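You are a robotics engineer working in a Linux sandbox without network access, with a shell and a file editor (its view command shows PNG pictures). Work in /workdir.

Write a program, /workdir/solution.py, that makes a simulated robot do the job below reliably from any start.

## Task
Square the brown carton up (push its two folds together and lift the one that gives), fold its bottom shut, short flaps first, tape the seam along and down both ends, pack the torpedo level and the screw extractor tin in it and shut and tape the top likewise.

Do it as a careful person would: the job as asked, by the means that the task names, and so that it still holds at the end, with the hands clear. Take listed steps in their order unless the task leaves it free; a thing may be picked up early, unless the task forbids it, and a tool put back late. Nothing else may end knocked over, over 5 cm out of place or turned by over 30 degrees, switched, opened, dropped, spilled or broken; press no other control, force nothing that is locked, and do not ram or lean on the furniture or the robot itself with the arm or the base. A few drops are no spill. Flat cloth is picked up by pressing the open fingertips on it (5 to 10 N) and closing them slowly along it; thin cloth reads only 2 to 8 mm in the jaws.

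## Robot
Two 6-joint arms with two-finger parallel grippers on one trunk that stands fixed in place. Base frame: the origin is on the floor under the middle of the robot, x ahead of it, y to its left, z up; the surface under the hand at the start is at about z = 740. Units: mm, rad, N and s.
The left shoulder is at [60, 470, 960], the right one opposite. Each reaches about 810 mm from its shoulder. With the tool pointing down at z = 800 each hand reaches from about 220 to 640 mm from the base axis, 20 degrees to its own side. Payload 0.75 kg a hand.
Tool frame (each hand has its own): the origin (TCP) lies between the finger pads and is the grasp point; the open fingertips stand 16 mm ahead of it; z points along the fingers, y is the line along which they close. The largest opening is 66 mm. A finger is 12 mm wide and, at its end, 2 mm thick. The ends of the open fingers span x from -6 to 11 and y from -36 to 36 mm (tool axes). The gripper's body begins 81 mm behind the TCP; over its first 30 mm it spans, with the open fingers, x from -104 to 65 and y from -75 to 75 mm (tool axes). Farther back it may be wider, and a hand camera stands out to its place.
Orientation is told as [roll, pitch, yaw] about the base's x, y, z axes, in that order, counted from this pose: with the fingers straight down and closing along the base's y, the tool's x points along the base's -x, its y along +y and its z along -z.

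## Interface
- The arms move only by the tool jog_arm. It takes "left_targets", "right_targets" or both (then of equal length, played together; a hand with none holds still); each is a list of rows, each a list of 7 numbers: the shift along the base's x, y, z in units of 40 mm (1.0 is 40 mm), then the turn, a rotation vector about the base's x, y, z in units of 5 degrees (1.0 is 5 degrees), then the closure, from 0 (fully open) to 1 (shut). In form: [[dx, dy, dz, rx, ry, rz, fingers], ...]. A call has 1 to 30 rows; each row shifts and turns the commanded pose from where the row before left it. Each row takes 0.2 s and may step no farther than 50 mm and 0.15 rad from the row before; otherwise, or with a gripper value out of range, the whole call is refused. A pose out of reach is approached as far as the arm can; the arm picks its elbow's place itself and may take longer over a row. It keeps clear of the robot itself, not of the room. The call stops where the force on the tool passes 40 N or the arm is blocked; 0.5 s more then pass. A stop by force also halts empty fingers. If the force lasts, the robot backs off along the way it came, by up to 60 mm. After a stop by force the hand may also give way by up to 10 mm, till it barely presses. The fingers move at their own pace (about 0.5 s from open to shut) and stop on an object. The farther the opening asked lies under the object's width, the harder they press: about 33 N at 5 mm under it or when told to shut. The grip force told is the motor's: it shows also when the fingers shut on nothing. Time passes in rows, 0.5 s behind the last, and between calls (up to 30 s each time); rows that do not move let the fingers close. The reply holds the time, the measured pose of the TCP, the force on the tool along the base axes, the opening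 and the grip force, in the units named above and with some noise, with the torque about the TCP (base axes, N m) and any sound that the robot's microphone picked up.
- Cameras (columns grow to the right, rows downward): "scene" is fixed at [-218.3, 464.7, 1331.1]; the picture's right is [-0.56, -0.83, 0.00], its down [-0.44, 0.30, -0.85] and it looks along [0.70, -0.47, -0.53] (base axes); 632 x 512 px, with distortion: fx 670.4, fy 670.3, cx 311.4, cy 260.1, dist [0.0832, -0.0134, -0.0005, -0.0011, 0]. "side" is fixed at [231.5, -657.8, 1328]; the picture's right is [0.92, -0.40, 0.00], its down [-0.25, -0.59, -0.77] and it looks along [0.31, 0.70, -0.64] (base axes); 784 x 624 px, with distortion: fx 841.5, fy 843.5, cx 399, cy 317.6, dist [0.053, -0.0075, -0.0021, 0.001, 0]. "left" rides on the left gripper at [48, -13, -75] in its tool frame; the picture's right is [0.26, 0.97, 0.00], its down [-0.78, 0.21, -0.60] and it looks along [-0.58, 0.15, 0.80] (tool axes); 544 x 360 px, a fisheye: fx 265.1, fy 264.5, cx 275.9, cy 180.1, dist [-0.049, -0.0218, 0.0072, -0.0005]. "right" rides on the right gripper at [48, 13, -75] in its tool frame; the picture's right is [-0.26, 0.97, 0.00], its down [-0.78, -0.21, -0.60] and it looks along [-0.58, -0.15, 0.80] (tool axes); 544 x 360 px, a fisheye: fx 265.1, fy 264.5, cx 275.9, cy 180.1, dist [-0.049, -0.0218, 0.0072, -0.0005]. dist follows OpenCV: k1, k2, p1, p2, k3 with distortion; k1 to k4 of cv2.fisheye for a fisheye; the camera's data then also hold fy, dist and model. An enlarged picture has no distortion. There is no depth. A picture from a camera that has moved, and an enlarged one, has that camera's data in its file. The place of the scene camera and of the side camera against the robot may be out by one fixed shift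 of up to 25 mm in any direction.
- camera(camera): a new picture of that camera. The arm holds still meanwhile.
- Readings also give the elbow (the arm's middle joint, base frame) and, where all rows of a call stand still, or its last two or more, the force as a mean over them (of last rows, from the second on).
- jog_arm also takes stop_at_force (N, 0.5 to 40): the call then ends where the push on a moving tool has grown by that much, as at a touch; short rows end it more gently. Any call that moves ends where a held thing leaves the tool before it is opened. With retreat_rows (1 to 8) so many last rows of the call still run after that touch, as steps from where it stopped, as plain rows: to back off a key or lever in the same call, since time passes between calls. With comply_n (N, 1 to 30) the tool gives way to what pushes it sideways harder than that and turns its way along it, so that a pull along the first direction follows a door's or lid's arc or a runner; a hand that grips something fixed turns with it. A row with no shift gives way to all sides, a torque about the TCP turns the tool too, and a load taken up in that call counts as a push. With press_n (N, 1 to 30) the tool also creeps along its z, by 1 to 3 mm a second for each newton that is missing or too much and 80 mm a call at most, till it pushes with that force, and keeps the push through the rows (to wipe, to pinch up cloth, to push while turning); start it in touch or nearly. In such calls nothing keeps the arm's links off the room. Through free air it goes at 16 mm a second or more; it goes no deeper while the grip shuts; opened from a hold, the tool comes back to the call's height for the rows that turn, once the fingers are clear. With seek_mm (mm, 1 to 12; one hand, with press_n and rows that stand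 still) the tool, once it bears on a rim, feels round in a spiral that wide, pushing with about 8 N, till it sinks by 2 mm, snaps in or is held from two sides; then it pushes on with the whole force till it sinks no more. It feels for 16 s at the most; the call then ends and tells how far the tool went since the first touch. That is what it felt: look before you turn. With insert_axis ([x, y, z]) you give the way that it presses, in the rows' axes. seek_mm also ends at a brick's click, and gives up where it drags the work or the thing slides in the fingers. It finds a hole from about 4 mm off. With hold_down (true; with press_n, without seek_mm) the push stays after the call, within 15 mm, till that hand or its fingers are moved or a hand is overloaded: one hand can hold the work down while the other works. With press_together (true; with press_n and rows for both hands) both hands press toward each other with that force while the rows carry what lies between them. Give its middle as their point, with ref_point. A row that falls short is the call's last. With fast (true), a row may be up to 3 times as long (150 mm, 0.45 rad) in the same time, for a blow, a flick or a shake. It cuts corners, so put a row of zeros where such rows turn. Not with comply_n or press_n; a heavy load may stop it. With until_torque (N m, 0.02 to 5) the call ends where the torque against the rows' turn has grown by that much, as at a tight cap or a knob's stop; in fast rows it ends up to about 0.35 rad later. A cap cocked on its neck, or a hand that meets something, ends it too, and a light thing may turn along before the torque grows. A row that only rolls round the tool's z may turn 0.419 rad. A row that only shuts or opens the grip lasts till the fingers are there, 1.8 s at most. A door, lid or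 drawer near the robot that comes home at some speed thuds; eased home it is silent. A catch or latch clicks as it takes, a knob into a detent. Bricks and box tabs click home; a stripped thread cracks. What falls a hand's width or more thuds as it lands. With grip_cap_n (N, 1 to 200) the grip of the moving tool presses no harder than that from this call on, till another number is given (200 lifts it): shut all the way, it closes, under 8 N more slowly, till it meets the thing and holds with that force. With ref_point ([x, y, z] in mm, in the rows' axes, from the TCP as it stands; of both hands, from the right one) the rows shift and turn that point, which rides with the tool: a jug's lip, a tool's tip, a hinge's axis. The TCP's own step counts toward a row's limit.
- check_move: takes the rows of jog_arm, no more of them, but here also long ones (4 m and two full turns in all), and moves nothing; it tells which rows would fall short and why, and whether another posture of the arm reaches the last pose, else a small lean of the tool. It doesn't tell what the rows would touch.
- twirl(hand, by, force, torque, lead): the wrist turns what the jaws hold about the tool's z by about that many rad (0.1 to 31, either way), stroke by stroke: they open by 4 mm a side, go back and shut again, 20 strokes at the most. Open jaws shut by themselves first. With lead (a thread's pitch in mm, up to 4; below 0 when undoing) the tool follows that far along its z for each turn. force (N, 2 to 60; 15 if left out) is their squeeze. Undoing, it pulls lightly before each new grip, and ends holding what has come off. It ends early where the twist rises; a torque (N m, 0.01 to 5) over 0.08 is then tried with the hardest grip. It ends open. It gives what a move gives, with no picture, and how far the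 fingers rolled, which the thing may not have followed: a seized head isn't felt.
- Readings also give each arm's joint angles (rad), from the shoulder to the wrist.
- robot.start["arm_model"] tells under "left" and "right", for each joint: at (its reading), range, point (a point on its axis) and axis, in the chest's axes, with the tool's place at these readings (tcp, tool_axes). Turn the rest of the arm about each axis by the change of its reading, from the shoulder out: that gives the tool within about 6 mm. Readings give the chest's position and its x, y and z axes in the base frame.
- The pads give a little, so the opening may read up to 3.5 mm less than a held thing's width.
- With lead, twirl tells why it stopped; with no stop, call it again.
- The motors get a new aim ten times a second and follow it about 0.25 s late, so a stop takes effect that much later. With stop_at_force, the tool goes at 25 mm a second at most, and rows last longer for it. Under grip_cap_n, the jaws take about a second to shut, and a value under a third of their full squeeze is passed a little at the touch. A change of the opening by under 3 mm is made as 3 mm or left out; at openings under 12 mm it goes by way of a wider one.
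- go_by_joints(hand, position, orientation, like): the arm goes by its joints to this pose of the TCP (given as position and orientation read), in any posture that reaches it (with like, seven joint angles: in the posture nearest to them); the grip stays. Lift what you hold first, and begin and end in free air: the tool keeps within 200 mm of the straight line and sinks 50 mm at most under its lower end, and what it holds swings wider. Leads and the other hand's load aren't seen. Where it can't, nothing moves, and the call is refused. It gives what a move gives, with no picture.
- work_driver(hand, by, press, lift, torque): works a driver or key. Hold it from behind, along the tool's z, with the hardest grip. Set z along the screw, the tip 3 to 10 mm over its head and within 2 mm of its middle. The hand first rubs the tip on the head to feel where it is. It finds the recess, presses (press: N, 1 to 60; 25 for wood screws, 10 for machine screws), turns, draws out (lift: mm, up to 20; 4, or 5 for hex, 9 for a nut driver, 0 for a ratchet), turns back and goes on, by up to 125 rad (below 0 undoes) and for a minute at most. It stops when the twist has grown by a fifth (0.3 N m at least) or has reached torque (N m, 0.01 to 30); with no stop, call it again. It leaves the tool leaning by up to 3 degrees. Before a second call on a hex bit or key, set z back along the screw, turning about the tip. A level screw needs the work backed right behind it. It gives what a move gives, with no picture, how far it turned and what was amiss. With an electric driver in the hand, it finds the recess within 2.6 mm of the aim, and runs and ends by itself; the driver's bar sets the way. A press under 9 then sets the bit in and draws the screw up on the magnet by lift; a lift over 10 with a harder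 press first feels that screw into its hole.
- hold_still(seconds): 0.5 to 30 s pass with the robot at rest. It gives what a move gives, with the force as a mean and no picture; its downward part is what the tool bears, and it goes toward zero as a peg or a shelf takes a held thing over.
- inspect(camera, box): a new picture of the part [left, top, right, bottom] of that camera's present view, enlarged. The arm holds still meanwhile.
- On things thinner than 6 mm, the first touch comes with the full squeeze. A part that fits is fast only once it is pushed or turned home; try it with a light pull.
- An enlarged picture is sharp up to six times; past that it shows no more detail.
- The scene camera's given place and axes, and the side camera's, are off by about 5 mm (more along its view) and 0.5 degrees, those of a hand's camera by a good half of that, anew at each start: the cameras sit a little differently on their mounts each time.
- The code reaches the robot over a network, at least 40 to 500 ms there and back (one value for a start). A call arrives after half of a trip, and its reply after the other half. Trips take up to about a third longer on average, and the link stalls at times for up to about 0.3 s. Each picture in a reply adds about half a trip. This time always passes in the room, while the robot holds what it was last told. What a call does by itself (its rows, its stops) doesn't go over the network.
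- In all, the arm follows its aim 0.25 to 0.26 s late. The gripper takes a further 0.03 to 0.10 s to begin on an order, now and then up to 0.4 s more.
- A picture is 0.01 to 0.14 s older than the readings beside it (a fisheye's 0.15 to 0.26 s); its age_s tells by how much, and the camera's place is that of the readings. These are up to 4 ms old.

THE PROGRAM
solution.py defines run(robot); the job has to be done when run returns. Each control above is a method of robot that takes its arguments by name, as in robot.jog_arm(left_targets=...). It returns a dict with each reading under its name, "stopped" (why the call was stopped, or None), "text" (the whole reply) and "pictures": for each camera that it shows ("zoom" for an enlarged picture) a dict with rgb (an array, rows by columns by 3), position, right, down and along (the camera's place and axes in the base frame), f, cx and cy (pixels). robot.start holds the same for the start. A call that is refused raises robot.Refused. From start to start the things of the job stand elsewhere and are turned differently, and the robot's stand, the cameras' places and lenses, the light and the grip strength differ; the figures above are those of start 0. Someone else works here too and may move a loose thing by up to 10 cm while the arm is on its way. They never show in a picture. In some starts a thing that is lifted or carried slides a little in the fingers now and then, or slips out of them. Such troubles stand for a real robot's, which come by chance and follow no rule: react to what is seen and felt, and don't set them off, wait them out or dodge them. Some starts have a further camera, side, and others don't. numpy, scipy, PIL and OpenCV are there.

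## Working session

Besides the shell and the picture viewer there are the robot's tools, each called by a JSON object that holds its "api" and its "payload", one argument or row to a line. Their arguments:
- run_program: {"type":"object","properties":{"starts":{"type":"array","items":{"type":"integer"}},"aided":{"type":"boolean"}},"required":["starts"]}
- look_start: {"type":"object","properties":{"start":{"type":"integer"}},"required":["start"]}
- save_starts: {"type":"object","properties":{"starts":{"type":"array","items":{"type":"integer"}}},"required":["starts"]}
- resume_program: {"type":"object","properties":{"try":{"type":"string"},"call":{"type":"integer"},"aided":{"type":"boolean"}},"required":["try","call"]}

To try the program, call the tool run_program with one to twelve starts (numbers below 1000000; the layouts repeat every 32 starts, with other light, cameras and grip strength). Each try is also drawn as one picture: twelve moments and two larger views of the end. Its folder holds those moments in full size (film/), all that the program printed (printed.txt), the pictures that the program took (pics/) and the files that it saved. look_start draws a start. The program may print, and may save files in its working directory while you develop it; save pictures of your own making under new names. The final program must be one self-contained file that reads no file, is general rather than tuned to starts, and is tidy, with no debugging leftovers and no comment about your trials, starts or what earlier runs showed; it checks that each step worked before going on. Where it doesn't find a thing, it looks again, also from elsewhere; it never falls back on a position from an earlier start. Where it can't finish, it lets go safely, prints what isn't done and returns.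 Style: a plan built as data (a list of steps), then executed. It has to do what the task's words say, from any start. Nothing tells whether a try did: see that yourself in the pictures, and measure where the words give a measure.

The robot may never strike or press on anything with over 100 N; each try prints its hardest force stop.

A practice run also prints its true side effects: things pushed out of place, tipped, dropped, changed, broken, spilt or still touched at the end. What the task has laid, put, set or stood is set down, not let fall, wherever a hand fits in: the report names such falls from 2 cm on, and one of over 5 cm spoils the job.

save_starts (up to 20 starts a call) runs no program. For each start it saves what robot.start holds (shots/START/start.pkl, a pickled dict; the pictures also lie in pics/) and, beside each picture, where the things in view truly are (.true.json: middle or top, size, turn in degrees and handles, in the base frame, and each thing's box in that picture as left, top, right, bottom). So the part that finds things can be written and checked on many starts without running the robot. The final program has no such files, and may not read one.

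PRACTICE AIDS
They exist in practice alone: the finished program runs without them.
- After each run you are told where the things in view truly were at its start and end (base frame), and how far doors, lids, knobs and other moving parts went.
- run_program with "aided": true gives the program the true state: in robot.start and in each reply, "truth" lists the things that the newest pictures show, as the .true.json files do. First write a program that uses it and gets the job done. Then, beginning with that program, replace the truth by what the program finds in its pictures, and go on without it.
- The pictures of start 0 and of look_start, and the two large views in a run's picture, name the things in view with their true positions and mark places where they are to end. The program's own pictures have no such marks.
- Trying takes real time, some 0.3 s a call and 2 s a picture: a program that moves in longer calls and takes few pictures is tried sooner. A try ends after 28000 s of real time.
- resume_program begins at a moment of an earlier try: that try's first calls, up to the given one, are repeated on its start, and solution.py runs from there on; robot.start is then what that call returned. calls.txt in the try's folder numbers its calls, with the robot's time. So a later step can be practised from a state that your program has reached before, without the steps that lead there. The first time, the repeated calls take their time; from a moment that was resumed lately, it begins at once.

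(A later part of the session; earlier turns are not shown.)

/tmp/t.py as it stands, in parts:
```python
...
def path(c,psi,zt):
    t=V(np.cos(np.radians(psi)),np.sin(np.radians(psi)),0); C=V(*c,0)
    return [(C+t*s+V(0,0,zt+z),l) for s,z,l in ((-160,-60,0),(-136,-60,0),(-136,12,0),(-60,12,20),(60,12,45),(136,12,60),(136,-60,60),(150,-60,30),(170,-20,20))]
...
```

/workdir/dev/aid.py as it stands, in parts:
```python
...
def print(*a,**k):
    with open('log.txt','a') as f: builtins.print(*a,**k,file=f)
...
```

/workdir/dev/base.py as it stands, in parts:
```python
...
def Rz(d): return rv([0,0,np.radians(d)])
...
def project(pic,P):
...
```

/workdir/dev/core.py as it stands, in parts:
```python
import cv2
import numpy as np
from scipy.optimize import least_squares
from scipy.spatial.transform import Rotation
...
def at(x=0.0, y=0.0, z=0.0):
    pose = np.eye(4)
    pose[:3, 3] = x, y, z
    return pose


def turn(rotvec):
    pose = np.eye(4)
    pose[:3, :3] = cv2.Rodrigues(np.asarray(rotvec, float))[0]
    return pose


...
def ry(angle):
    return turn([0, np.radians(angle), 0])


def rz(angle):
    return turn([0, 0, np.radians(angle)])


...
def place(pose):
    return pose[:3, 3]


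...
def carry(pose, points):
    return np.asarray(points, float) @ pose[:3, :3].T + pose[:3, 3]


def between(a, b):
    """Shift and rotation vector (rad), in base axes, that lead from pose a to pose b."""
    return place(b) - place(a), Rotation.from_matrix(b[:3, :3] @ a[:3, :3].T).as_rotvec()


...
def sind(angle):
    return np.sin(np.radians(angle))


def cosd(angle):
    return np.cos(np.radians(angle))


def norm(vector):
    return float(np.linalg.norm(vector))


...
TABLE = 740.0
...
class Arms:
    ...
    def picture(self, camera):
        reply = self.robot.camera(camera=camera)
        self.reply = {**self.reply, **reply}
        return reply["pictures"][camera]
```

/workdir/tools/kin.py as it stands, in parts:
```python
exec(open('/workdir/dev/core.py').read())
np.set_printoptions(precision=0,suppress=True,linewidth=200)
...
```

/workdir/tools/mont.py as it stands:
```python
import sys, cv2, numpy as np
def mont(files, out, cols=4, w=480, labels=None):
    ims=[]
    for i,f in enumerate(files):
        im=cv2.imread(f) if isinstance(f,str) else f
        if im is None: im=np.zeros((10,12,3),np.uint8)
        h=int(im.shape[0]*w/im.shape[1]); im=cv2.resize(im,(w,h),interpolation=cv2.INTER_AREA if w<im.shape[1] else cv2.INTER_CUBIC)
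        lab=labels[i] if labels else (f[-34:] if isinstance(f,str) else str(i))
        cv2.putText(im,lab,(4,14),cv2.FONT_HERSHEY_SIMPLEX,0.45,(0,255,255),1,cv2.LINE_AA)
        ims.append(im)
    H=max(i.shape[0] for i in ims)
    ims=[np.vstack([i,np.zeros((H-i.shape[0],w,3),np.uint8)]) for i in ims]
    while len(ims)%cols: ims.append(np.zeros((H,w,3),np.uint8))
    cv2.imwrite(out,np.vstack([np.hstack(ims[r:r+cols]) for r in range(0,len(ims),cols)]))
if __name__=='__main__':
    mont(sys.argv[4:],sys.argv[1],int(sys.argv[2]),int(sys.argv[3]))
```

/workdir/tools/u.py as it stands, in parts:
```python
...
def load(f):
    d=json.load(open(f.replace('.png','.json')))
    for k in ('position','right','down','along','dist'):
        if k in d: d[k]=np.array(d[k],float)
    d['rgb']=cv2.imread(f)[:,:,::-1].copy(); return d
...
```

View /workdir/view/a.png

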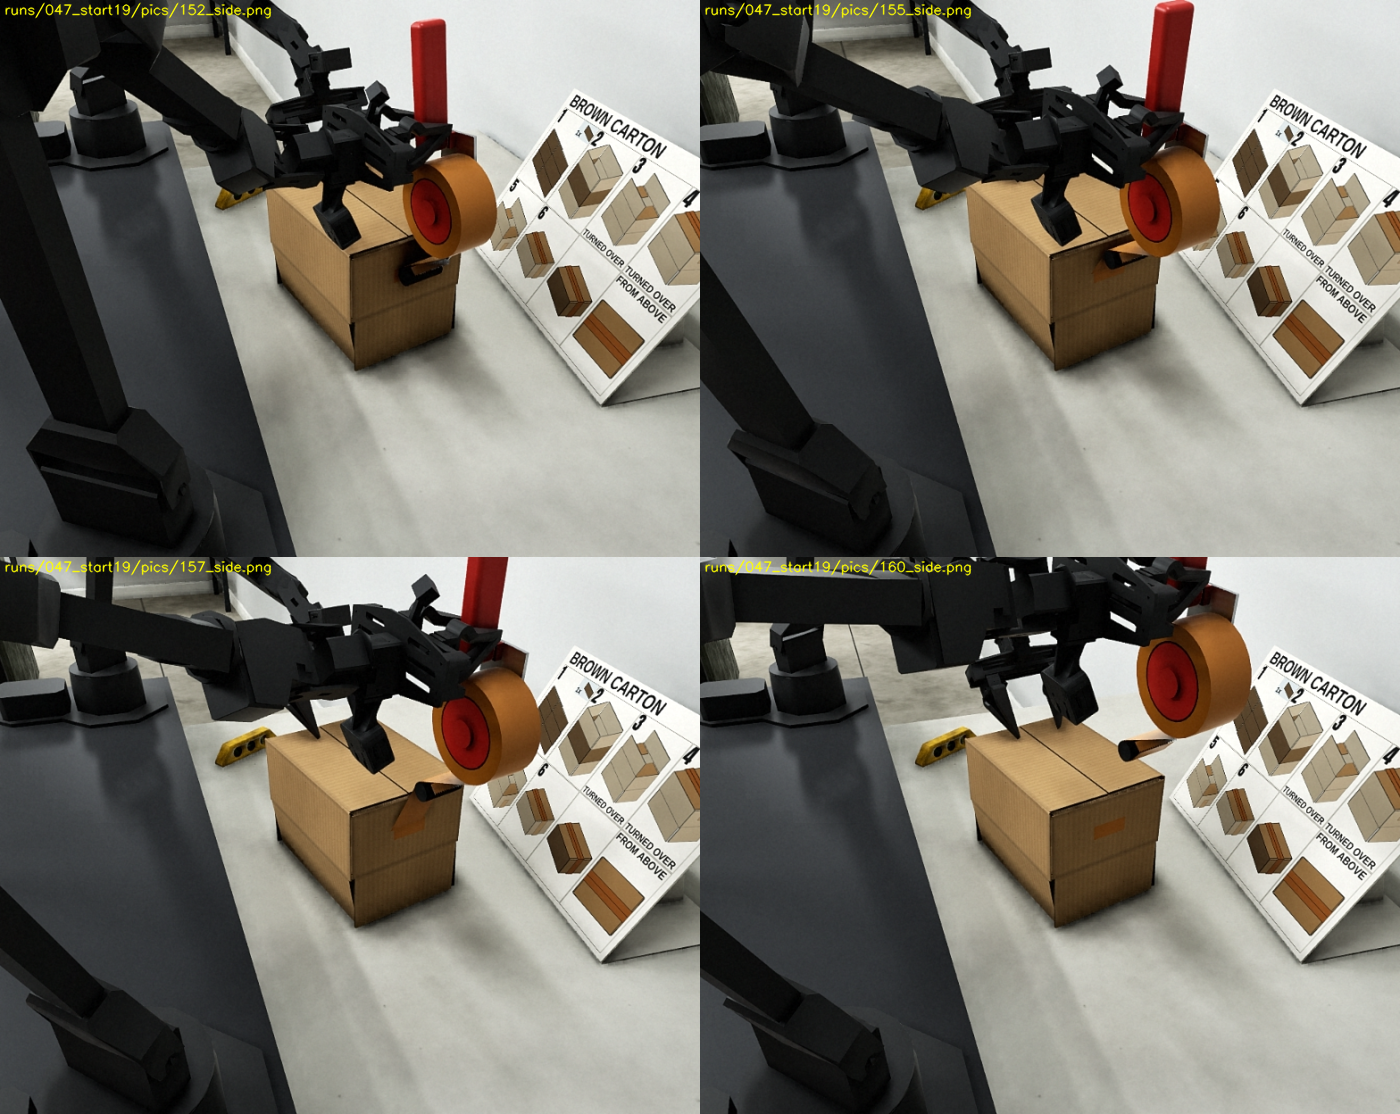

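```bash
cd /workdir && ls shots/19 shots/19/pics; cat shots/19/pics/000_right.json; echo; python3 -c "
import json
for t in json.load(open('shots/19/pics/000_right.true.json')) if isinstance(json.load(open('shots/19/pics/000_right.true.json')),list) else [json.load(open('shots/19/pics/000_right.true.json'))]: print(t)
" | cut -c1-1500; cat dev/base.py | head -60; cat tools/u.py
```

```text
shots/19:
pics
start.pkl

shots/19/pics:
000_left.json
000_left.png
000_left.true.json
000_right.json
000_right.png
000_right.true.json
000_scene.json
000_scene.png
000_scene.true.json
000_side.json
000_side.png
000_side.true.json
{"position": [272.9, -138.4, 1122.0], "right": [0.2545, 0.967, -0.0126], "down": [0.7807, -0.1978, 0.5929], "along": [0.5708, -0.1607, -0.8052], "f": 265.1, "cx": 275.9, "cy": 180.1, "fy": 264.5, "dist": [-0.049, -0.0218, 0.0072, -0.0005], "model": "fisheye", "age_s": 0.187}
{'time_s': 0.0, 'things': [{'name': 'brown carton', 'centre': [356.0, -142.0, 742.0], 'size': [240.0, 101.0, 4.0], 'yaw': -91.0, 'tilt': 0, 'foot_top_z': [740.0, 743.0]}, {'name': 'torpedo level', 'centre': [343.0, 150.0, 759.0], 'size': [159.0, 22.0, 37.0], 'yaw': -143.0, 'tilt': 0, 'foot_top_z': [740.0, 777.0], 'box': [413, 12, 475, 94]}, {'name': 'brown carton inside', 'top': [311.0, -141.0, 828.0], 'size': [228.0, 158.0], 'yaw': -91.0}, {'name': 'screw extractor tin', 'centre': [520.0, 143.0, 755.0], 'size': [110.0, 52.0, 30.0], 'yaw': -100.0, 'tilt': 0, 'foot_top_z': [740.0, 770.0]}, {'name': 'brown carton left wall', 'centre': [357.0, -106.0, 749.0], 'moves': 'turns', 'axis': [-1.0, 0.02, 0.0], 'pivot': [355.0, -191.0, 750.0], 'now': 2.0, 'shut_open': [90.0, 0.0], 'box': [237, 34, 365, 119]}, {'name': 'brown carton left bottom flap', 'centre': [267.0, -105.0, 749.0], 'handles': [[231.0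, -132.0, 750.0]], 'moves': 'turns', 'axis': [-0.02, -1.0, 0.03], 'pivot': [310.0, -106.0, 749.0], 'now': 0.0, 'shut_open': [90.0, 0.0], 'box': [221, -16, 356, 61]}, {'name': 'brown carton front bottom flap', 'centre': [262.0, -140.0, 742.0], 'handles': [[228.0, -100.0, 742.0]], 'moves': 'turns', 'axis': [0.02, 1.0, 0.0], 'pivot': [305.0, -141.0, 742.0], 'now': 0.0, 'shut_open': [90.0, 0.0], 'box': [216, -18, 355, 58]}, {'name': 'brown carton left top flap', 'centre': [447.0, -108.0, 749.0], 'handles': [[481.0, -109.0, 749.0]], 'moves': 'turns', 'axis': [0.02, 1.0, -0.03], 'pivot': [403.0,
import numpy as np, cv2, json, time, pickle
from scipy.spatial.transform import Rotation as Rot
np.set_printoptions(precision=2, suppress=True, linewidth=200)
DOWN = np.diag([-1.0, 1.0, -1.0])
SH = {'left': np.array([60., 470., 960.]), 'right': np.array([60., -470., 960.])}
def V(*a): return np.array(a, float)
def unit(v): v=np.asarray(v,float); return v/np.linalg.norm(v)
def rv(v): return Rot.from_rotvec(v).as_matrix()
def lg(R): return Rot.from_matrix(R).as_rotvec()
def Rx(d): return rv([np.radians(d),0,0])
def Ry(d): return rv([0,np.radians(d),0])
def Rz(d): return rv([0,0,np.radians(d)])
def ori2R(o): return Rot.from_euler('xyz', o).as_matrix() @ DOWN
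def R2ori(R): return Rot.from_matrix(R @ DOWN).as_euler('xyz')
def frame(z, y=None, x=None):
    z=unit(z)
    if y is not None:
        y=np.asarray(y,float); y=unit(y-z*(y@z)); x=np.cross(y,z)
    else:
        x=np.asarray(x,float); x=unit(x-z*(x@z)); y=np.cross(z,x)
    return np.column_stack([x,y,z])
L1=np.hypot(300,60); OFF=np.arctan2(60,300); L2=300.; L3=199.7
TOOL0=np.array([[0,0,1.],[0,1,0],[-1,0,0]])   # tool axes with the arm stretched ahead
LIM=np.array([[-3.054,3.054],[-1.815,1.2217],[0.035,3.106],[-3.054,3.054],[-1.8326,2.199],[-3.054,3.054]])
def ik(hand,p,R,flip=False):
    w=p-R[:,2]*L3-SH[hand]
    a=np.arctan2(w[1],w[0]); r=np.hypot(w[0],w[1]); d=np.hypot(r,w[2])
    if d>=L1+L2: return None
    s=np.pi/2-np.arctan2(w[2],r)-np.arccos((L1*L1+d*d-L2*L2)/(2*L1*d))
    e=np.pi-np.arccos((L1*L1+L2*L2-d*d)/(2*L1*L2))
    pitch=s+e-np.pi/2
    F=rv([0,0,a])@rv([0,pitch,0])
    M=F.T@R@TOOL0.T
    q=Rot.from_matrix(M).as_euler('XYX')
    if flip: q=np.array([(q[0]+2*np.pi)%(2*np.pi)-np.pi,-q[1],(q[2]+2*np.pi)%(2*np.pi)-np.pi])
    sg=1 if hand=='right' else -1
    return np.array([a*sg,s-OFF,e+OFF,q[0]*sg,q[1],q[2]*sg])
def fk(hand,q):
    sg=1 if hand=='right' else -1
    A=rv([0,0,q[0]*sg]); el=SH[hand]+A@rv([0,q[1]+OFF,0])@V(0,0,L1)
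    F=A@rv([0,q[1]+q[2]-np.pi/2,0]); w=el+F@V(L2,0,0)
    R=F@rv([q[3]*sg,0,0])@rv([0,q[4],0])@rv([q[5]*sg,0,0])@TOOL0
    return w+R[:,2]*L3,R,el,w
def project(pic,P):
    P=np.atleast_2d(P)-pic['position']
    X=P@pic['right'];Y=P@pic['down'];Z=P@pic['along']
    d=pic.get('dist'); fy=pic.get('fy',pic['f'])
    if pic.get('model')=='fisheye':
        r=np.hypot(X,Y)+1e-9; t=np.arctan2(r,Z); t2=t*t
        td=t*(1+t2*(d[0]+t2*(d[1]+t2*(d[2]+t2*d[3])))); x=X/r*td; y=Y/r*td
    else:
        x=X/Z;y=Y/Z
        if d is not None:
            r2=x*x+y*y;k=1+r2*(d[0]+r2*(d[1]+r2*d[4]))
            x,y=x*k+2*d[2]*x*y+d[3]*(r2+2*x*x),y*k+d[2]*(r2+2*y*y)+2*d[3]*x*y
    return np.column_stack([pic['f']*x+pic['cx'],fy*y+pic['cy']])
def rays(pic,uv):
    uv=np.atleast_2d(np.asarray(uv,float)); fy=pic.get('fy',pic['f']); d=pic.get('dist')
    x=(uv[:,0]-pic['cx'])/pic['f'];y=(uv[:,1]-pic['cy'])/fy
    if pic.get('model')=='fisheye':
exec(open('/workdir/dev/base.py').read())
import glob,os,sys
sys.path.insert(0,'/workdir/tools')
from mont import mont
def load(f):
    d=json.load(open(f.replace('.png','.json')))
    for k in ('position','right','down','along','dist'):
        if k in d: d[k]=np.array(d[k],float)
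    d['rgb']=cv2.imread(f)[:,:,::-1].copy(); return d
def rectify(pic,O,U,Vv,ur,vr,s=3,grid=10):
    u=np.arange(ur[0],ur[1],1/s); v=np.arange(vr[1],vr[0],-1/s)
    uu,vv=np.meshgrid(u,v); P=O+uu.reshape(-1,1)*U+vv.reshape(-1,1)*Vv
    m=project(pic,P).reshape(*uu.shape,2).astype(np.float32)
    im=cv2.remap(pic['rgb'][:,:,::-1].copy(),m[...,0],m[...,1],cv2.INTER_CUBIC)
    if grid:
        o=im.copy()
        for a in range(int(np.ceil(ur[0]/grid)*grid),int(ur[1]),grid):
            x=int((a-ur[0])*s); cv2.line(o,(x,0),(x,im.shape[0]),(255,255,0) if a%50 else (255,0,0),1)
            if a%50==0: cv2.putText(im,str(a),(x+2,im.shape[0]-4),0,0.45,(0,0,0),1);cv2.putText(o,str(a),(x+2,im.shape[0]-4),0,0.45,(0,0,0),1)
        for a in range(int(np.ceil(vr[0]/grid)*grid),int(vr[1]),grid):
            y=int((vr[1]-a)*s); cv2.line(o,(0,y),(im.shape[1],y),(255,255,0) if a%50 else (255,0,0),1)
            if a%50==0: cv2.putText(im,str(a),(2,y-2),0,0.45,(0,0,0),1);cv2.putText(o,str(a),(2,y-2),0,0.45,(0,0,0),1)
        im=cv2.addWeighted(im,0.75,o,0.25,0)
    return im
def lastrun(): return sorted(glob.glob('/workdir/runs/*'),key=lambda f:int(os.path.basename(f).split('_')[0]))[-1]
```

```bash
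cd /workdir && cat > /tmp/a.py <<'EOF'
exec(open('/workdir/tools/u.py').read())
import itertools
for s in (19,3):
  for c in ('right','left','scene'):
    f=f'shots/{s}/pics/000_{c}.png'; p=load(f); T=json.load(open(f.replace('.png','.true.json')))['things']
    for t in T:
        if 'box' in t and 'size' in t and 'centre' in t:
            P=np.array(list(itertools.product((-.5,.5),repeat=3)))*t['size']@Rz(t['yaw']).T+t['centre']; uv=project(p,P)
            print(s,c,t['name'],t['box'],np.round([*uv.min(0),*uv.max(0)]))
for t in json.load(open('shots/19/pics/000_right.true.json'))['things'][4:]: print({k:v for k,v in t.items() if k in('name','centre','pivot','box','size')})
EOF
python3 /tmp/a.py; python3 tools/mont.py view/a.png 2 760 shots/19/pics/000_right.png shots/19/pics/000_left.png shots/3/pics/000_right.png shots/3/pics/000_left.png
```

```text
19 right torpedo level [413, 12, 475, 94] [426.   4. 490.  87.]
19 left brown carton [89, 21, 198, 119] [ 75.  48. 188. 112.]
19 left torpedo level [269, 44, 318, 136] [262.  49. 315. 149.]
19 left screw extractor tin [232, 158, 297, 204] [226. 161. 293. 210.]
19 scene brown carton [230, 321, 306, 331] [252. 239. 336. 340.]
19 scene torpedo level [190, 382, 324, 468] [214. 384. 348. 481.]
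19 scene screw extractor tin [54, 362, 149, 459] [ 83. 372. 177. 472.]
3 right torpedo level [441, 10, 507, 90] [453.   4. 517.  82.]
3 right screw extractor tin [471, 102, 505, 137] [469.  97. 516. 159.]
3 right leaflet [234, 196, 476, 385] [227. 174. 512. 382.]
3 left brown carton [149, 27, 164, 88] [ 56.  26. 159.  85.]
3 left torpedo level [210, -14, 291, 81] [210. -20. 290.  77.]
3 left screw extractor tin [204, 103, 282, 164] [203.  96. 281. 161.]
3 left leaflet [49, 163, 196, 340] [-17. 145. 187. 337.]
3 scene brown carton [236, 274, 363, 339] [231. 221. 383. 340.]
3 scene torpedo level [148, 391, 266, 418] [137. 392. 259. 419.]
3 scene screw extractor tin [97, 301, 155, 379] [ 90. 303. 150. 381.]
3 scene leaflet [44, -6, 320, 258] [ 10. -31. 313. 272.]
{'name': 'brown carton left wall', 'centre': [357.0, -106.0, 749.0], 'pivot': [355.0, -191.0, 750.0], 'box': [237, 34, 365, 119]}
{'name': 'brown carton left bottom flap', 'centre': [267.0, -105.0, 749.0], 'pivot': [310.0, -106.0, 749.0], 'box': [221, -16, 356, 61]}
{'name': 'brown carton front bottom flap', 'centre': [262.0, -140.0, 742.0], 'pivot': [305.0, -141.0, 742.0], 'box': [216, -18, 355, 58]}
{'name': 'brown carton left top flap', 'centre': [447.0, -108.0, 749.0], 'pivot': [403.0, -107.0, 749.0], 'box': [256, 93, 364, 164]}
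{'name': 'brown carton front top flap', 'centre': [450.0, -143.0, 742.0], 'pivot': [407.0, -142.0, 742.0], 'box': [253, 118, 362, 164]}
{'name': 'brown carton back wall', 'centre': [353.0, -311.0, 752.0], 'pivot': [351.0, -431.0, 750.0], 'box': [101, 54, 258, 156]}
{'name': 'brown carton back bottom flap', 'centre': [259.0, -310.0, 752.0], 'pivot': [302.0, -311.0, 752.0], 'box': [82, 1, 241, 109]}
{'name': 'brown carton back top flap', 'centre': [447.0, -313.0, 752.0], 'pivot': [404.0, -312.0, 752.0], 'box': [128, 120, 266, 182]}
{'name': 'brown carton right wall', 'centre': [352.0, -347.0, 745.0], 'pivot': [354.0, -262.0, 743.0]}
{'name': 'brown carton right bottom flap', 'centre': [263.0, -345.0, 745.0], 'pivot': [306.0, -346.0, 745.0]}
{'name': 'brown carton right top flap', 'centre': [442.0, -348.0, 745.0], 'pivot': [399.0, -347.0, 745.0]}
```

View /workdir/view/a.png

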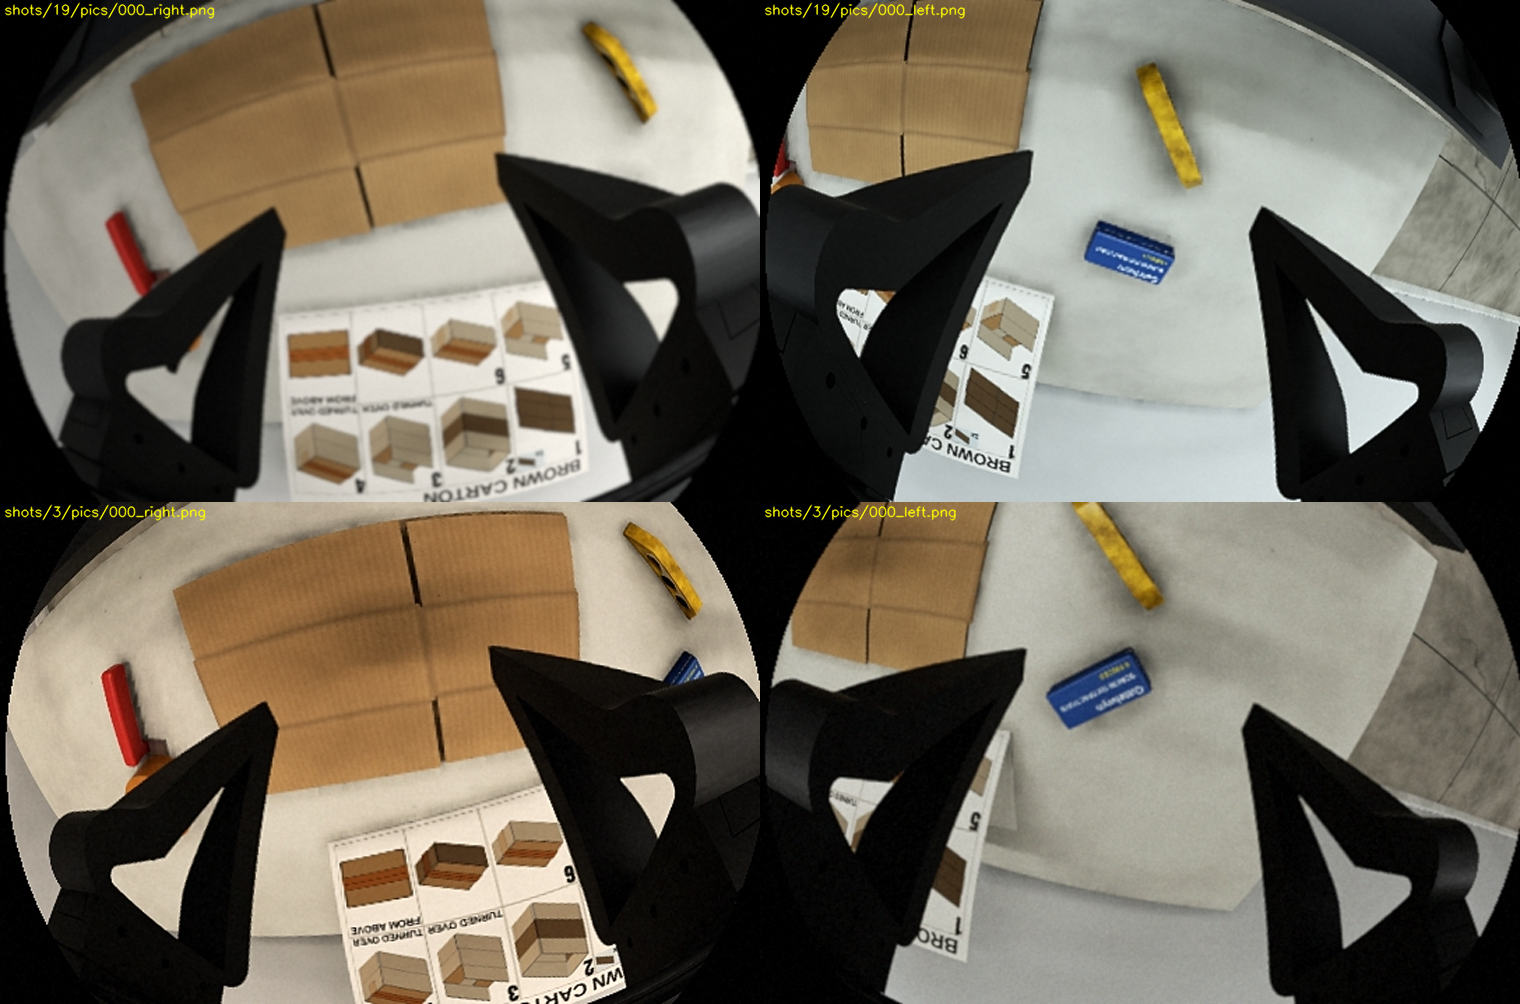

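```bash
cd /workdir && cat > dev/sight.py <<'EOF'


# ---------------------------------------------------------------- seeing


class View:
    """One picture with its lens and the camera's pose (columns: right, down, along, position)."""

    def __init__(self, picture):
        self.rgb = np.asarray(picture["rgb"], np.float32)
        self.pose = np.eye(4)
        self.pose[:3] = np.column_stack([picture[key] for key in ("right", "down", "along", "position")])
        self.pose[:3, :3] = Rotation.from_matrix(self.pose[:3, :3]).as_matrix()
        self.focal = np.array([picture["f"], picture.get("fy", picture["f"])])
        self.centre = np.array([picture["cx"], picture["cy"]])
        self.fisheye = picture.get("model") == "fisheye"
        self.dist = np.asarray(picture.get("dist", np.zeros(5)), float)
        smooth = cv2.GaussianBlur(self.rgb, (0, 0), 2)
        bright = smooth.min(axis=2)
        plain = (bright > 0.6 * np.percentile(bright, 95)) & (np.ptp(smooth, axis=2) < 0.3 * bright) & (smooth.max(axis=2) < 250)
        white = np.median(smooth[plain], axis=0) if plain.sum() > 500 else np.full(3, 170.0)
        self.rgb = self.rgb / white.astype(np.float32)
        black = cv2.GaussianBlur(self.rgb.max(axis=2), (0, 0), 1) < 0.2
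        black = cv2.morphologyEx(black.astype(np.uint8), cv2.MORPH_OPEN, np.ones((7, 7), np.uint8))
        self.hidden = cv2.dilate(black, np.ones((7, 7), np.uint8)).astype(np.float32)

    def pixels(self, points, pose=None):
        pose = self.pose if pose is None else pose
        local = (np.asarray(points, float) - place(pose)) @ pose[:3, :3]
        k = self.dist
        if self.fisheye:
            radius = np.hypot(local[..., :1], local[..., 1:2]) + 1e-9
            angle = np.minimum(np.arctan2(radius, local[..., 2:]), 1.5)
            flat = local[..., :2] / radius * angle * np.polyval([*k[::-1], 1], angle ** 2)
        else:
            flat = local[..., :2] / np.maximum(local[..., 2:], 1.0)
            square = np.minimum((flat ** 2).sum(axis=-1, keepdims=True), 1.5)
            flat = flat * (np.polyval([k[4], k[1], k[0], 1], square) + 2 * flat @ k[[3, 2], None]) + square * k[[3, 2]]
        return flat * self.focal + self.centre

    def sample(self, image, pixels, outside=np.nan):
        values = map_coordinates(image, [pixels[..., 1].ravel(), pixels[..., 0].ravel()], order=1, cval=outside)
        return values.reshape(pixels.shape[:-1])

    def tint(self, weights):
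        """A mix of the colours that is zero on everything grey."""
        return cv2.GaussianBlur(self.rgb @ np.asarray(weights, np.float32), (0, 0), 0.7)


def pierced(eye, points, faces, short=0.0):
    """Whether the rays from the eye through the points meet a face; `short`: only that far in front of the point."""
    rays = points - eye
    normal = np.cross(faces[:, 2] - faces[:, 0], faces[:, 3] - faces[:, 1])
    depth = np.einsum("fk,fk->f", faces[:, 0] - eye, normal) / (rays @ normal.T + 1e-9)
    fans = np.cross(faces - eye, np.roll(faces, -1, axis=1) - eye)
    inside = (np.einsum("nk,fsk->nfs", rays, fans) <= 0).all(axis=2) & (depth > 0)
    if short:
        inside &= depth < 1 - short / np.linalg.norm(rays, axis=1, keepdims=True)
    return inside.any(axis=1)


class Outline:
    """Points on the edges that a view shows of a shape (an array of four-cornered faces, turning left from outside)."""

    def __init__(self, view, faces, spacing=8.0):
        eye = place(view.pose)
        normal = np.cross(faces[:, 2] - faces[:, 0], faces[:, 3] - faces[:, 1])
        normal /= np.linalg.norm(normal, axis=1, keepdims=True)
        toward = eye - faces.mean(axis=1)
        front = np.einsum("fk,fk->f", toward, normal) > 0.03 * np.linalg.norm(toward, axis=1)
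        sides = np.roll(faces, -1, axis=1) - faces
        counts = np.round(np.linalg.norm(sides, axis=2) / spacing).astype(int) * front[:, None]
        self.face, self.side = np.divmod(np.repeat(np.arange(counts.size), counts.ravel()), 4)
        self.part = np.concatenate([(np.arange(n) + 0.5) / max(n, 1) for n in counts.ravel()])[:, None]
        points, along = self.points(faces), sides[self.face, self.side]
        along /= np.linalg.norm(along, axis=1, keepdims=True)
        outward = np.cross(along, eye - points)
        outward *= np.linalg.norm(eye - points, axis=1, keepdims=True) / np.linalg.norm(outward, axis=1, keepdims=True) / view.focal[0]
        pixels = view.pixels(points)
        run = view.pixels(points + along) - pixels
        self.across = np.column_stack([-run[:, 1], run[:, 0]]) / (np.linalg.norm(run, axis=1, keepdims=True) + 1e-9)
        self.free = ~(pierced(eye, points + 3 * outward, faces[front]) | pierced(eye, points + 6 * outward, faces[front]))
        keep = ~pierced(eye, points, faces[front], short=2.0) & (view.sample(view.hidden, pixels, 1.0) < 0.5)
        for name in ("face", "side", "part", "across", "free"):
            setattr(self, name, getattr(self, name)[keep])

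    def points(self, faces):
        return faces[self.face, self.side] * (1 - self.part) + faces[self.face, (self.side + 1) % 4] * self.part


def find_edges(view, tint, pixels, across, free, reach):
    """For each point, how far along `across` the picture has its edge, and how clear that edge is (0 to 1)."""
    steps = np.arange(-reach - 1.5, reach + 2, 0.5)
    lines = pixels[:, None] + steps[:, None] * across[:, None]
    along = across[:, None, ::-1] * [1.5, -1.5]
    values = sum(view.sample(tint, lines + side * along) for side in (-1, 0, 1)) / 3
    values[view.sample(view.hidden, lines, 1.0) > 0.5] = np.nan
    drop = np.nan_to_num(values[:, :-4] - values[:, 4:])
    drop = np.where(free[:, None], drop, np.abs(drop))
    steps = steps[2:-2]
    peaks = (drop[:, 1:-1] >= drop[:, :-2]) & (drop[:, 1:-1] >= drop[:, 2:]) & (drop[:, :-2] != 0) & (drop[:, 2:] != 0)
    best = 1 + np.argmax(peaks * drop[:, 1:-1] * np.exp(-(steps[1:-1] / (1.5 * reach)) ** 2), axis=1)
    rows = np.arange(len(best))
    before, top, after = (drop[rows, best + k] for k in (-1, 0, 1))
    offset = steps[best] + np.clip(0.25 * (after - before) / np.maximum(2 * top - before - after, 1e-6), -0.25, 0.25)
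    return offset, np.clip((top - 0.02) / 0.05, 0, 1) * peaks[rows, best - 1]


def nudged(pose, change):
    """The pose shifted (mm) and turned (degrees) along its own axes."""
    return pose @ at(*change[:3]) @ turn(np.radians(change[3:]))


def fit(views, shape, guess, spread, colour, loose=None, reaches=(10, 10, 6, 4, 3, 3), inner=0.0):
    """Fit shape(values) to the edges in the views.

    `spread` tells how far each value may lie from the guess and `loose` the same for the six numbers of each
    camera's pose; `inner` is the weight of edges that lie within the outline."""
    size = len(guess)
    prior = np.concatenate([guess, np.zeros(6 * len(views))])
    stiff = 1 / np.concatenate([spread, np.tile(np.full(6, 1e-3) if loose is None else loose, len(views))]) ** 2
    state, poses = prior.copy(), [view.pose for view in views]
    tints = [view.tint(colour) for view in views]
    for reach in reaches:
        faces = shape(state[:size])
        others = [shape(state[:size] + nudge) for nudge in 0.01 * np.eye(size)]
        slopes, offsets, weights, frees = [], [], [], []
        for i, view in enumerate(views):
            own = slice(size + 6 * i, size + 6 * i + 6)
            view.pose = nudged(poses[i], state[own])
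            outline = Outline(view, faces)
            points = outline.points(faces)
            pixels = view.pixels(points)
            moved = [view.pixels(outline.points(other)) for other in others]
            moved += [view.pixels(points, nudged(poses[i], state[own] + nudge)) for nudge in 0.01 * np.eye(6)]
            slope = np.zeros((len(points), len(state)))
            slope[:, np.r_[:size, own]] = np.einsum("pnk,nk->np", np.array(moved) - pixels, outline.across) / 0.01
            offset, clear = find_edges(view, tints[i], pixels, outline.across, outline.free, reach)
            slopes.append(slope), offsets.append(offset), frees.append(outline.free)
            weights.append(clear * np.where(outline.free, 1.0, inner))
        slope, offset, weight, free = (np.concatenate(part) for part in (slopes, offsets, weights, frees))
        change = np.zeros(len(state))
        for scale in (reach, reach / 2, reach / 4, reach / 4):
            trust = weight / (1 + ((offset - slope @ change) / scale) ** 2) ** 2 / 4
            sureness = slope.T @ (slope * trust[:, None])
            change = np.linalg.solve(sureness + np.diag(stiff), slope.T @ (trust * offset) + stiff * (prior - state))
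        state += change
    for i, view in enumerate(views):
        view.pose = nudged(poses[i], state[size + 6 * i:size + 6 * i + 6])
    agree = (np.abs(offset - slope @ change) < 1.5) & (weight > 0.3) & free
    return Fit(state[:size], agree.sum() / max(free.sum(), 1), int(agree.sum()), sureness)


Fit = namedtuple("Fit", "values share count sureness")

# ---------------------------------------------------------------- shapes

CARD = 3.7  # thickness
LENGTH, WIDTH, FLAP = 240.0, 170.0, 86.0
HINGE_LONG, HINGE_SHORT = 50.5, 46.8  # from the middle of the walls
WARM = (1, 0, -1)


def sheet(corner, along, up):
    """The two faces of a piece of card."""
    face = corner + np.array([0 * up, along, along + up, up])
    half = np.cross(along, up) / norm(along) / norm(up) * CARD / 2
    return [face + half, (face - half)[::-1]]


def carton_shape(pose, skew=0.0, upper=(0, 0, 0, 0), lower=(0, 0, 0, 0)):
    """The carton about its middle, the walls along z; flap angles go near, right, far, left."""
    end, side, up = WIDTH * np.array([cosd(skew), -sind(skew), 0]), np.array([0, LENGTH, 0]), np.array([0, 0, 1.0])
    corners = np.array([side, 0 * side, end, end + side]) - (end + side) / 2
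    faces = []
    for i in range(4):
        run = corners[(i + 1) % 4] - corners[i]
        along = run / norm(run)
        out = np.cross(along, up)
        corner, hinge, slot = corners[i] + out * CARD / 2, (HINGE_LONG, HINGE_SHORT)[i % 2], (0.0, 2.5)[i % 2]
        faces += sheet(corner - along * CARD - up * hinge, run + 2 * along * CARD, 2 * hinge * up)
        for sign, angle in ((1, upper[i]), (-1, lower[i])):
            faces += sheet(corner + along * slot + sign * hinge * up, run - 2 * along * slot, FLAP * (sign * up * cosd(angle) - out * sind(angle)))
    return carry(pose, faces)


def lying_shape(x, y, yaw, skew):
    """The carton with its front wall on the table; x and y are that wall's middle."""
    return carton_shape(at(x, y, TABLE + CARD) @ rz(yaw) @ at(0, -WIDTH / 2 * sind(skew), WIDTH / 2 * cosd(skew)) @ ry(-90), skew)
EOF
sed -i 's/^import cv2/from collections import namedtuple\n\nimport cv2/; s/^from scipy.optimize/from scipy.ndimage import map_coordinates\nfrom scipy.optimize/' dev/core.py
cat > tools/v.py <<'EOF'
import json,glob,os,sys,pickle,time
exec(open('/workdir/dev/core.py').read()); exec(open('/workdir/dev/sight.py').read())
sys.path.insert(0,'/workdir/tools')
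from mont import mont
np.set_printoptions(precision=2, suppress=True, linewidth=200)
def load(f):
    d=json.load(open(f.replace('.png','.json'))); d['rgb']=cv2.imread(f)[:,:,::-1].copy(); v=View(d); v.file=f; return v
def truth(f): return {t['name'].replace('brown carton ',''):t for t in json.load(open(f.replace('.png','.true.json')))['things']}
def draw(v,faces,k=2,im=None):
    if im is None: im=cv2.resize(np.clip(v.rgb[:,:,::-1]*190,0,255).astype(np.uint8),None,fx=k,fy=k,interpolation=cv2.INTER_CUBIC)
    o=Outline(v,faces,4); uv=(v.pixels(o.points(faces))+.5)*k-.5
    for p,f in zip(uv,o.free): cv2.circle(im,(int(p[0]*16),int(p[1]*16)),14,(0,255,0) if f else (255,80,0),-1,cv2.LINE_AA,4)
    return im
def flat_truth(T):
    a=np.array(T['brown carton']['centre']); 
    P=np.array([T[n]['centre'][:2] for n in ('front bottom flap','front top flap','back bottom flap','back top flap','brown carton','back wall','left wall') if n in T])
    Q=np.array([q for n,q in (('front bottom flap',(-93.5,0)),('front top flap',(93.5,0)),('back bottom flap',(-93.5,-169.9)),('back top flap',(93.5,-169.9)),('brown carton',(0,0)),('back wall',(0,-169.9)),('left wall',(0,35.1))) if n in T])
    r=least_squares(lambda p:(Q@rz(p[2])[:2,:2].T+p[:2]-P).ravel(),[*a[:2],T['brown carton']['yaw']+90]); return r.x
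def lastrun(): return sorted(glob.glob('/workdir/runs/*'),key=lambda f:int(os.path.basename(f).split('_')[0]))[-1]
EOF
cat > /tmp/a.py <<'EOF'
exec(open('/workdir/tools/v.py').read())
ims=[]
for s in range(32):
    T={}
    for f in glob.glob(f'shots/{s}/pics/000_*.png'): T.update(truth(f))
    p=flat_truth(T); v=load(f'shots/{s}/pics/000_right.png'); P0=v.pose.copy(); t=time.time()
    F=lying_shape(*p,88)
    r=fit([v],lambda x:F,np.zeros(0),np.zeros(0),WARM,loose=[15]*3+[4]*3,reaches=(28,20,10,6,4,3,3))
    d,w=between(P0,v.pose); print(s,'share %.2f n %d'%(r.share,r.count),d,np.degrees(w),'%.2f'%(time.time()-t))
    if s in (3,19,7,14): ims.append(draw(v,F))
mont(ims,'view/a.png',2,900)
EOF
python3 /tmp/a.py
```

```text
0 share 0.88 n 106 [ 4.92 -0.6   7.18] [-2.11  0.28  2.6 ] 0.11
1 share 0.94 n 102 [-1.23 -2.59  3.77] [ 2.04 -0.21 -3.01] 0.10Traceback (most recent call last):
  File "/tmp/a.py", line 6, in <module>
    p=flat_truth(T); v=load(f'shots/{s}/pics/000_right.png'); P0=v.pose.copy(); t=time.time()
  File "<string>", line 15, in flat_truth
KeyError: 'brown carton'
```

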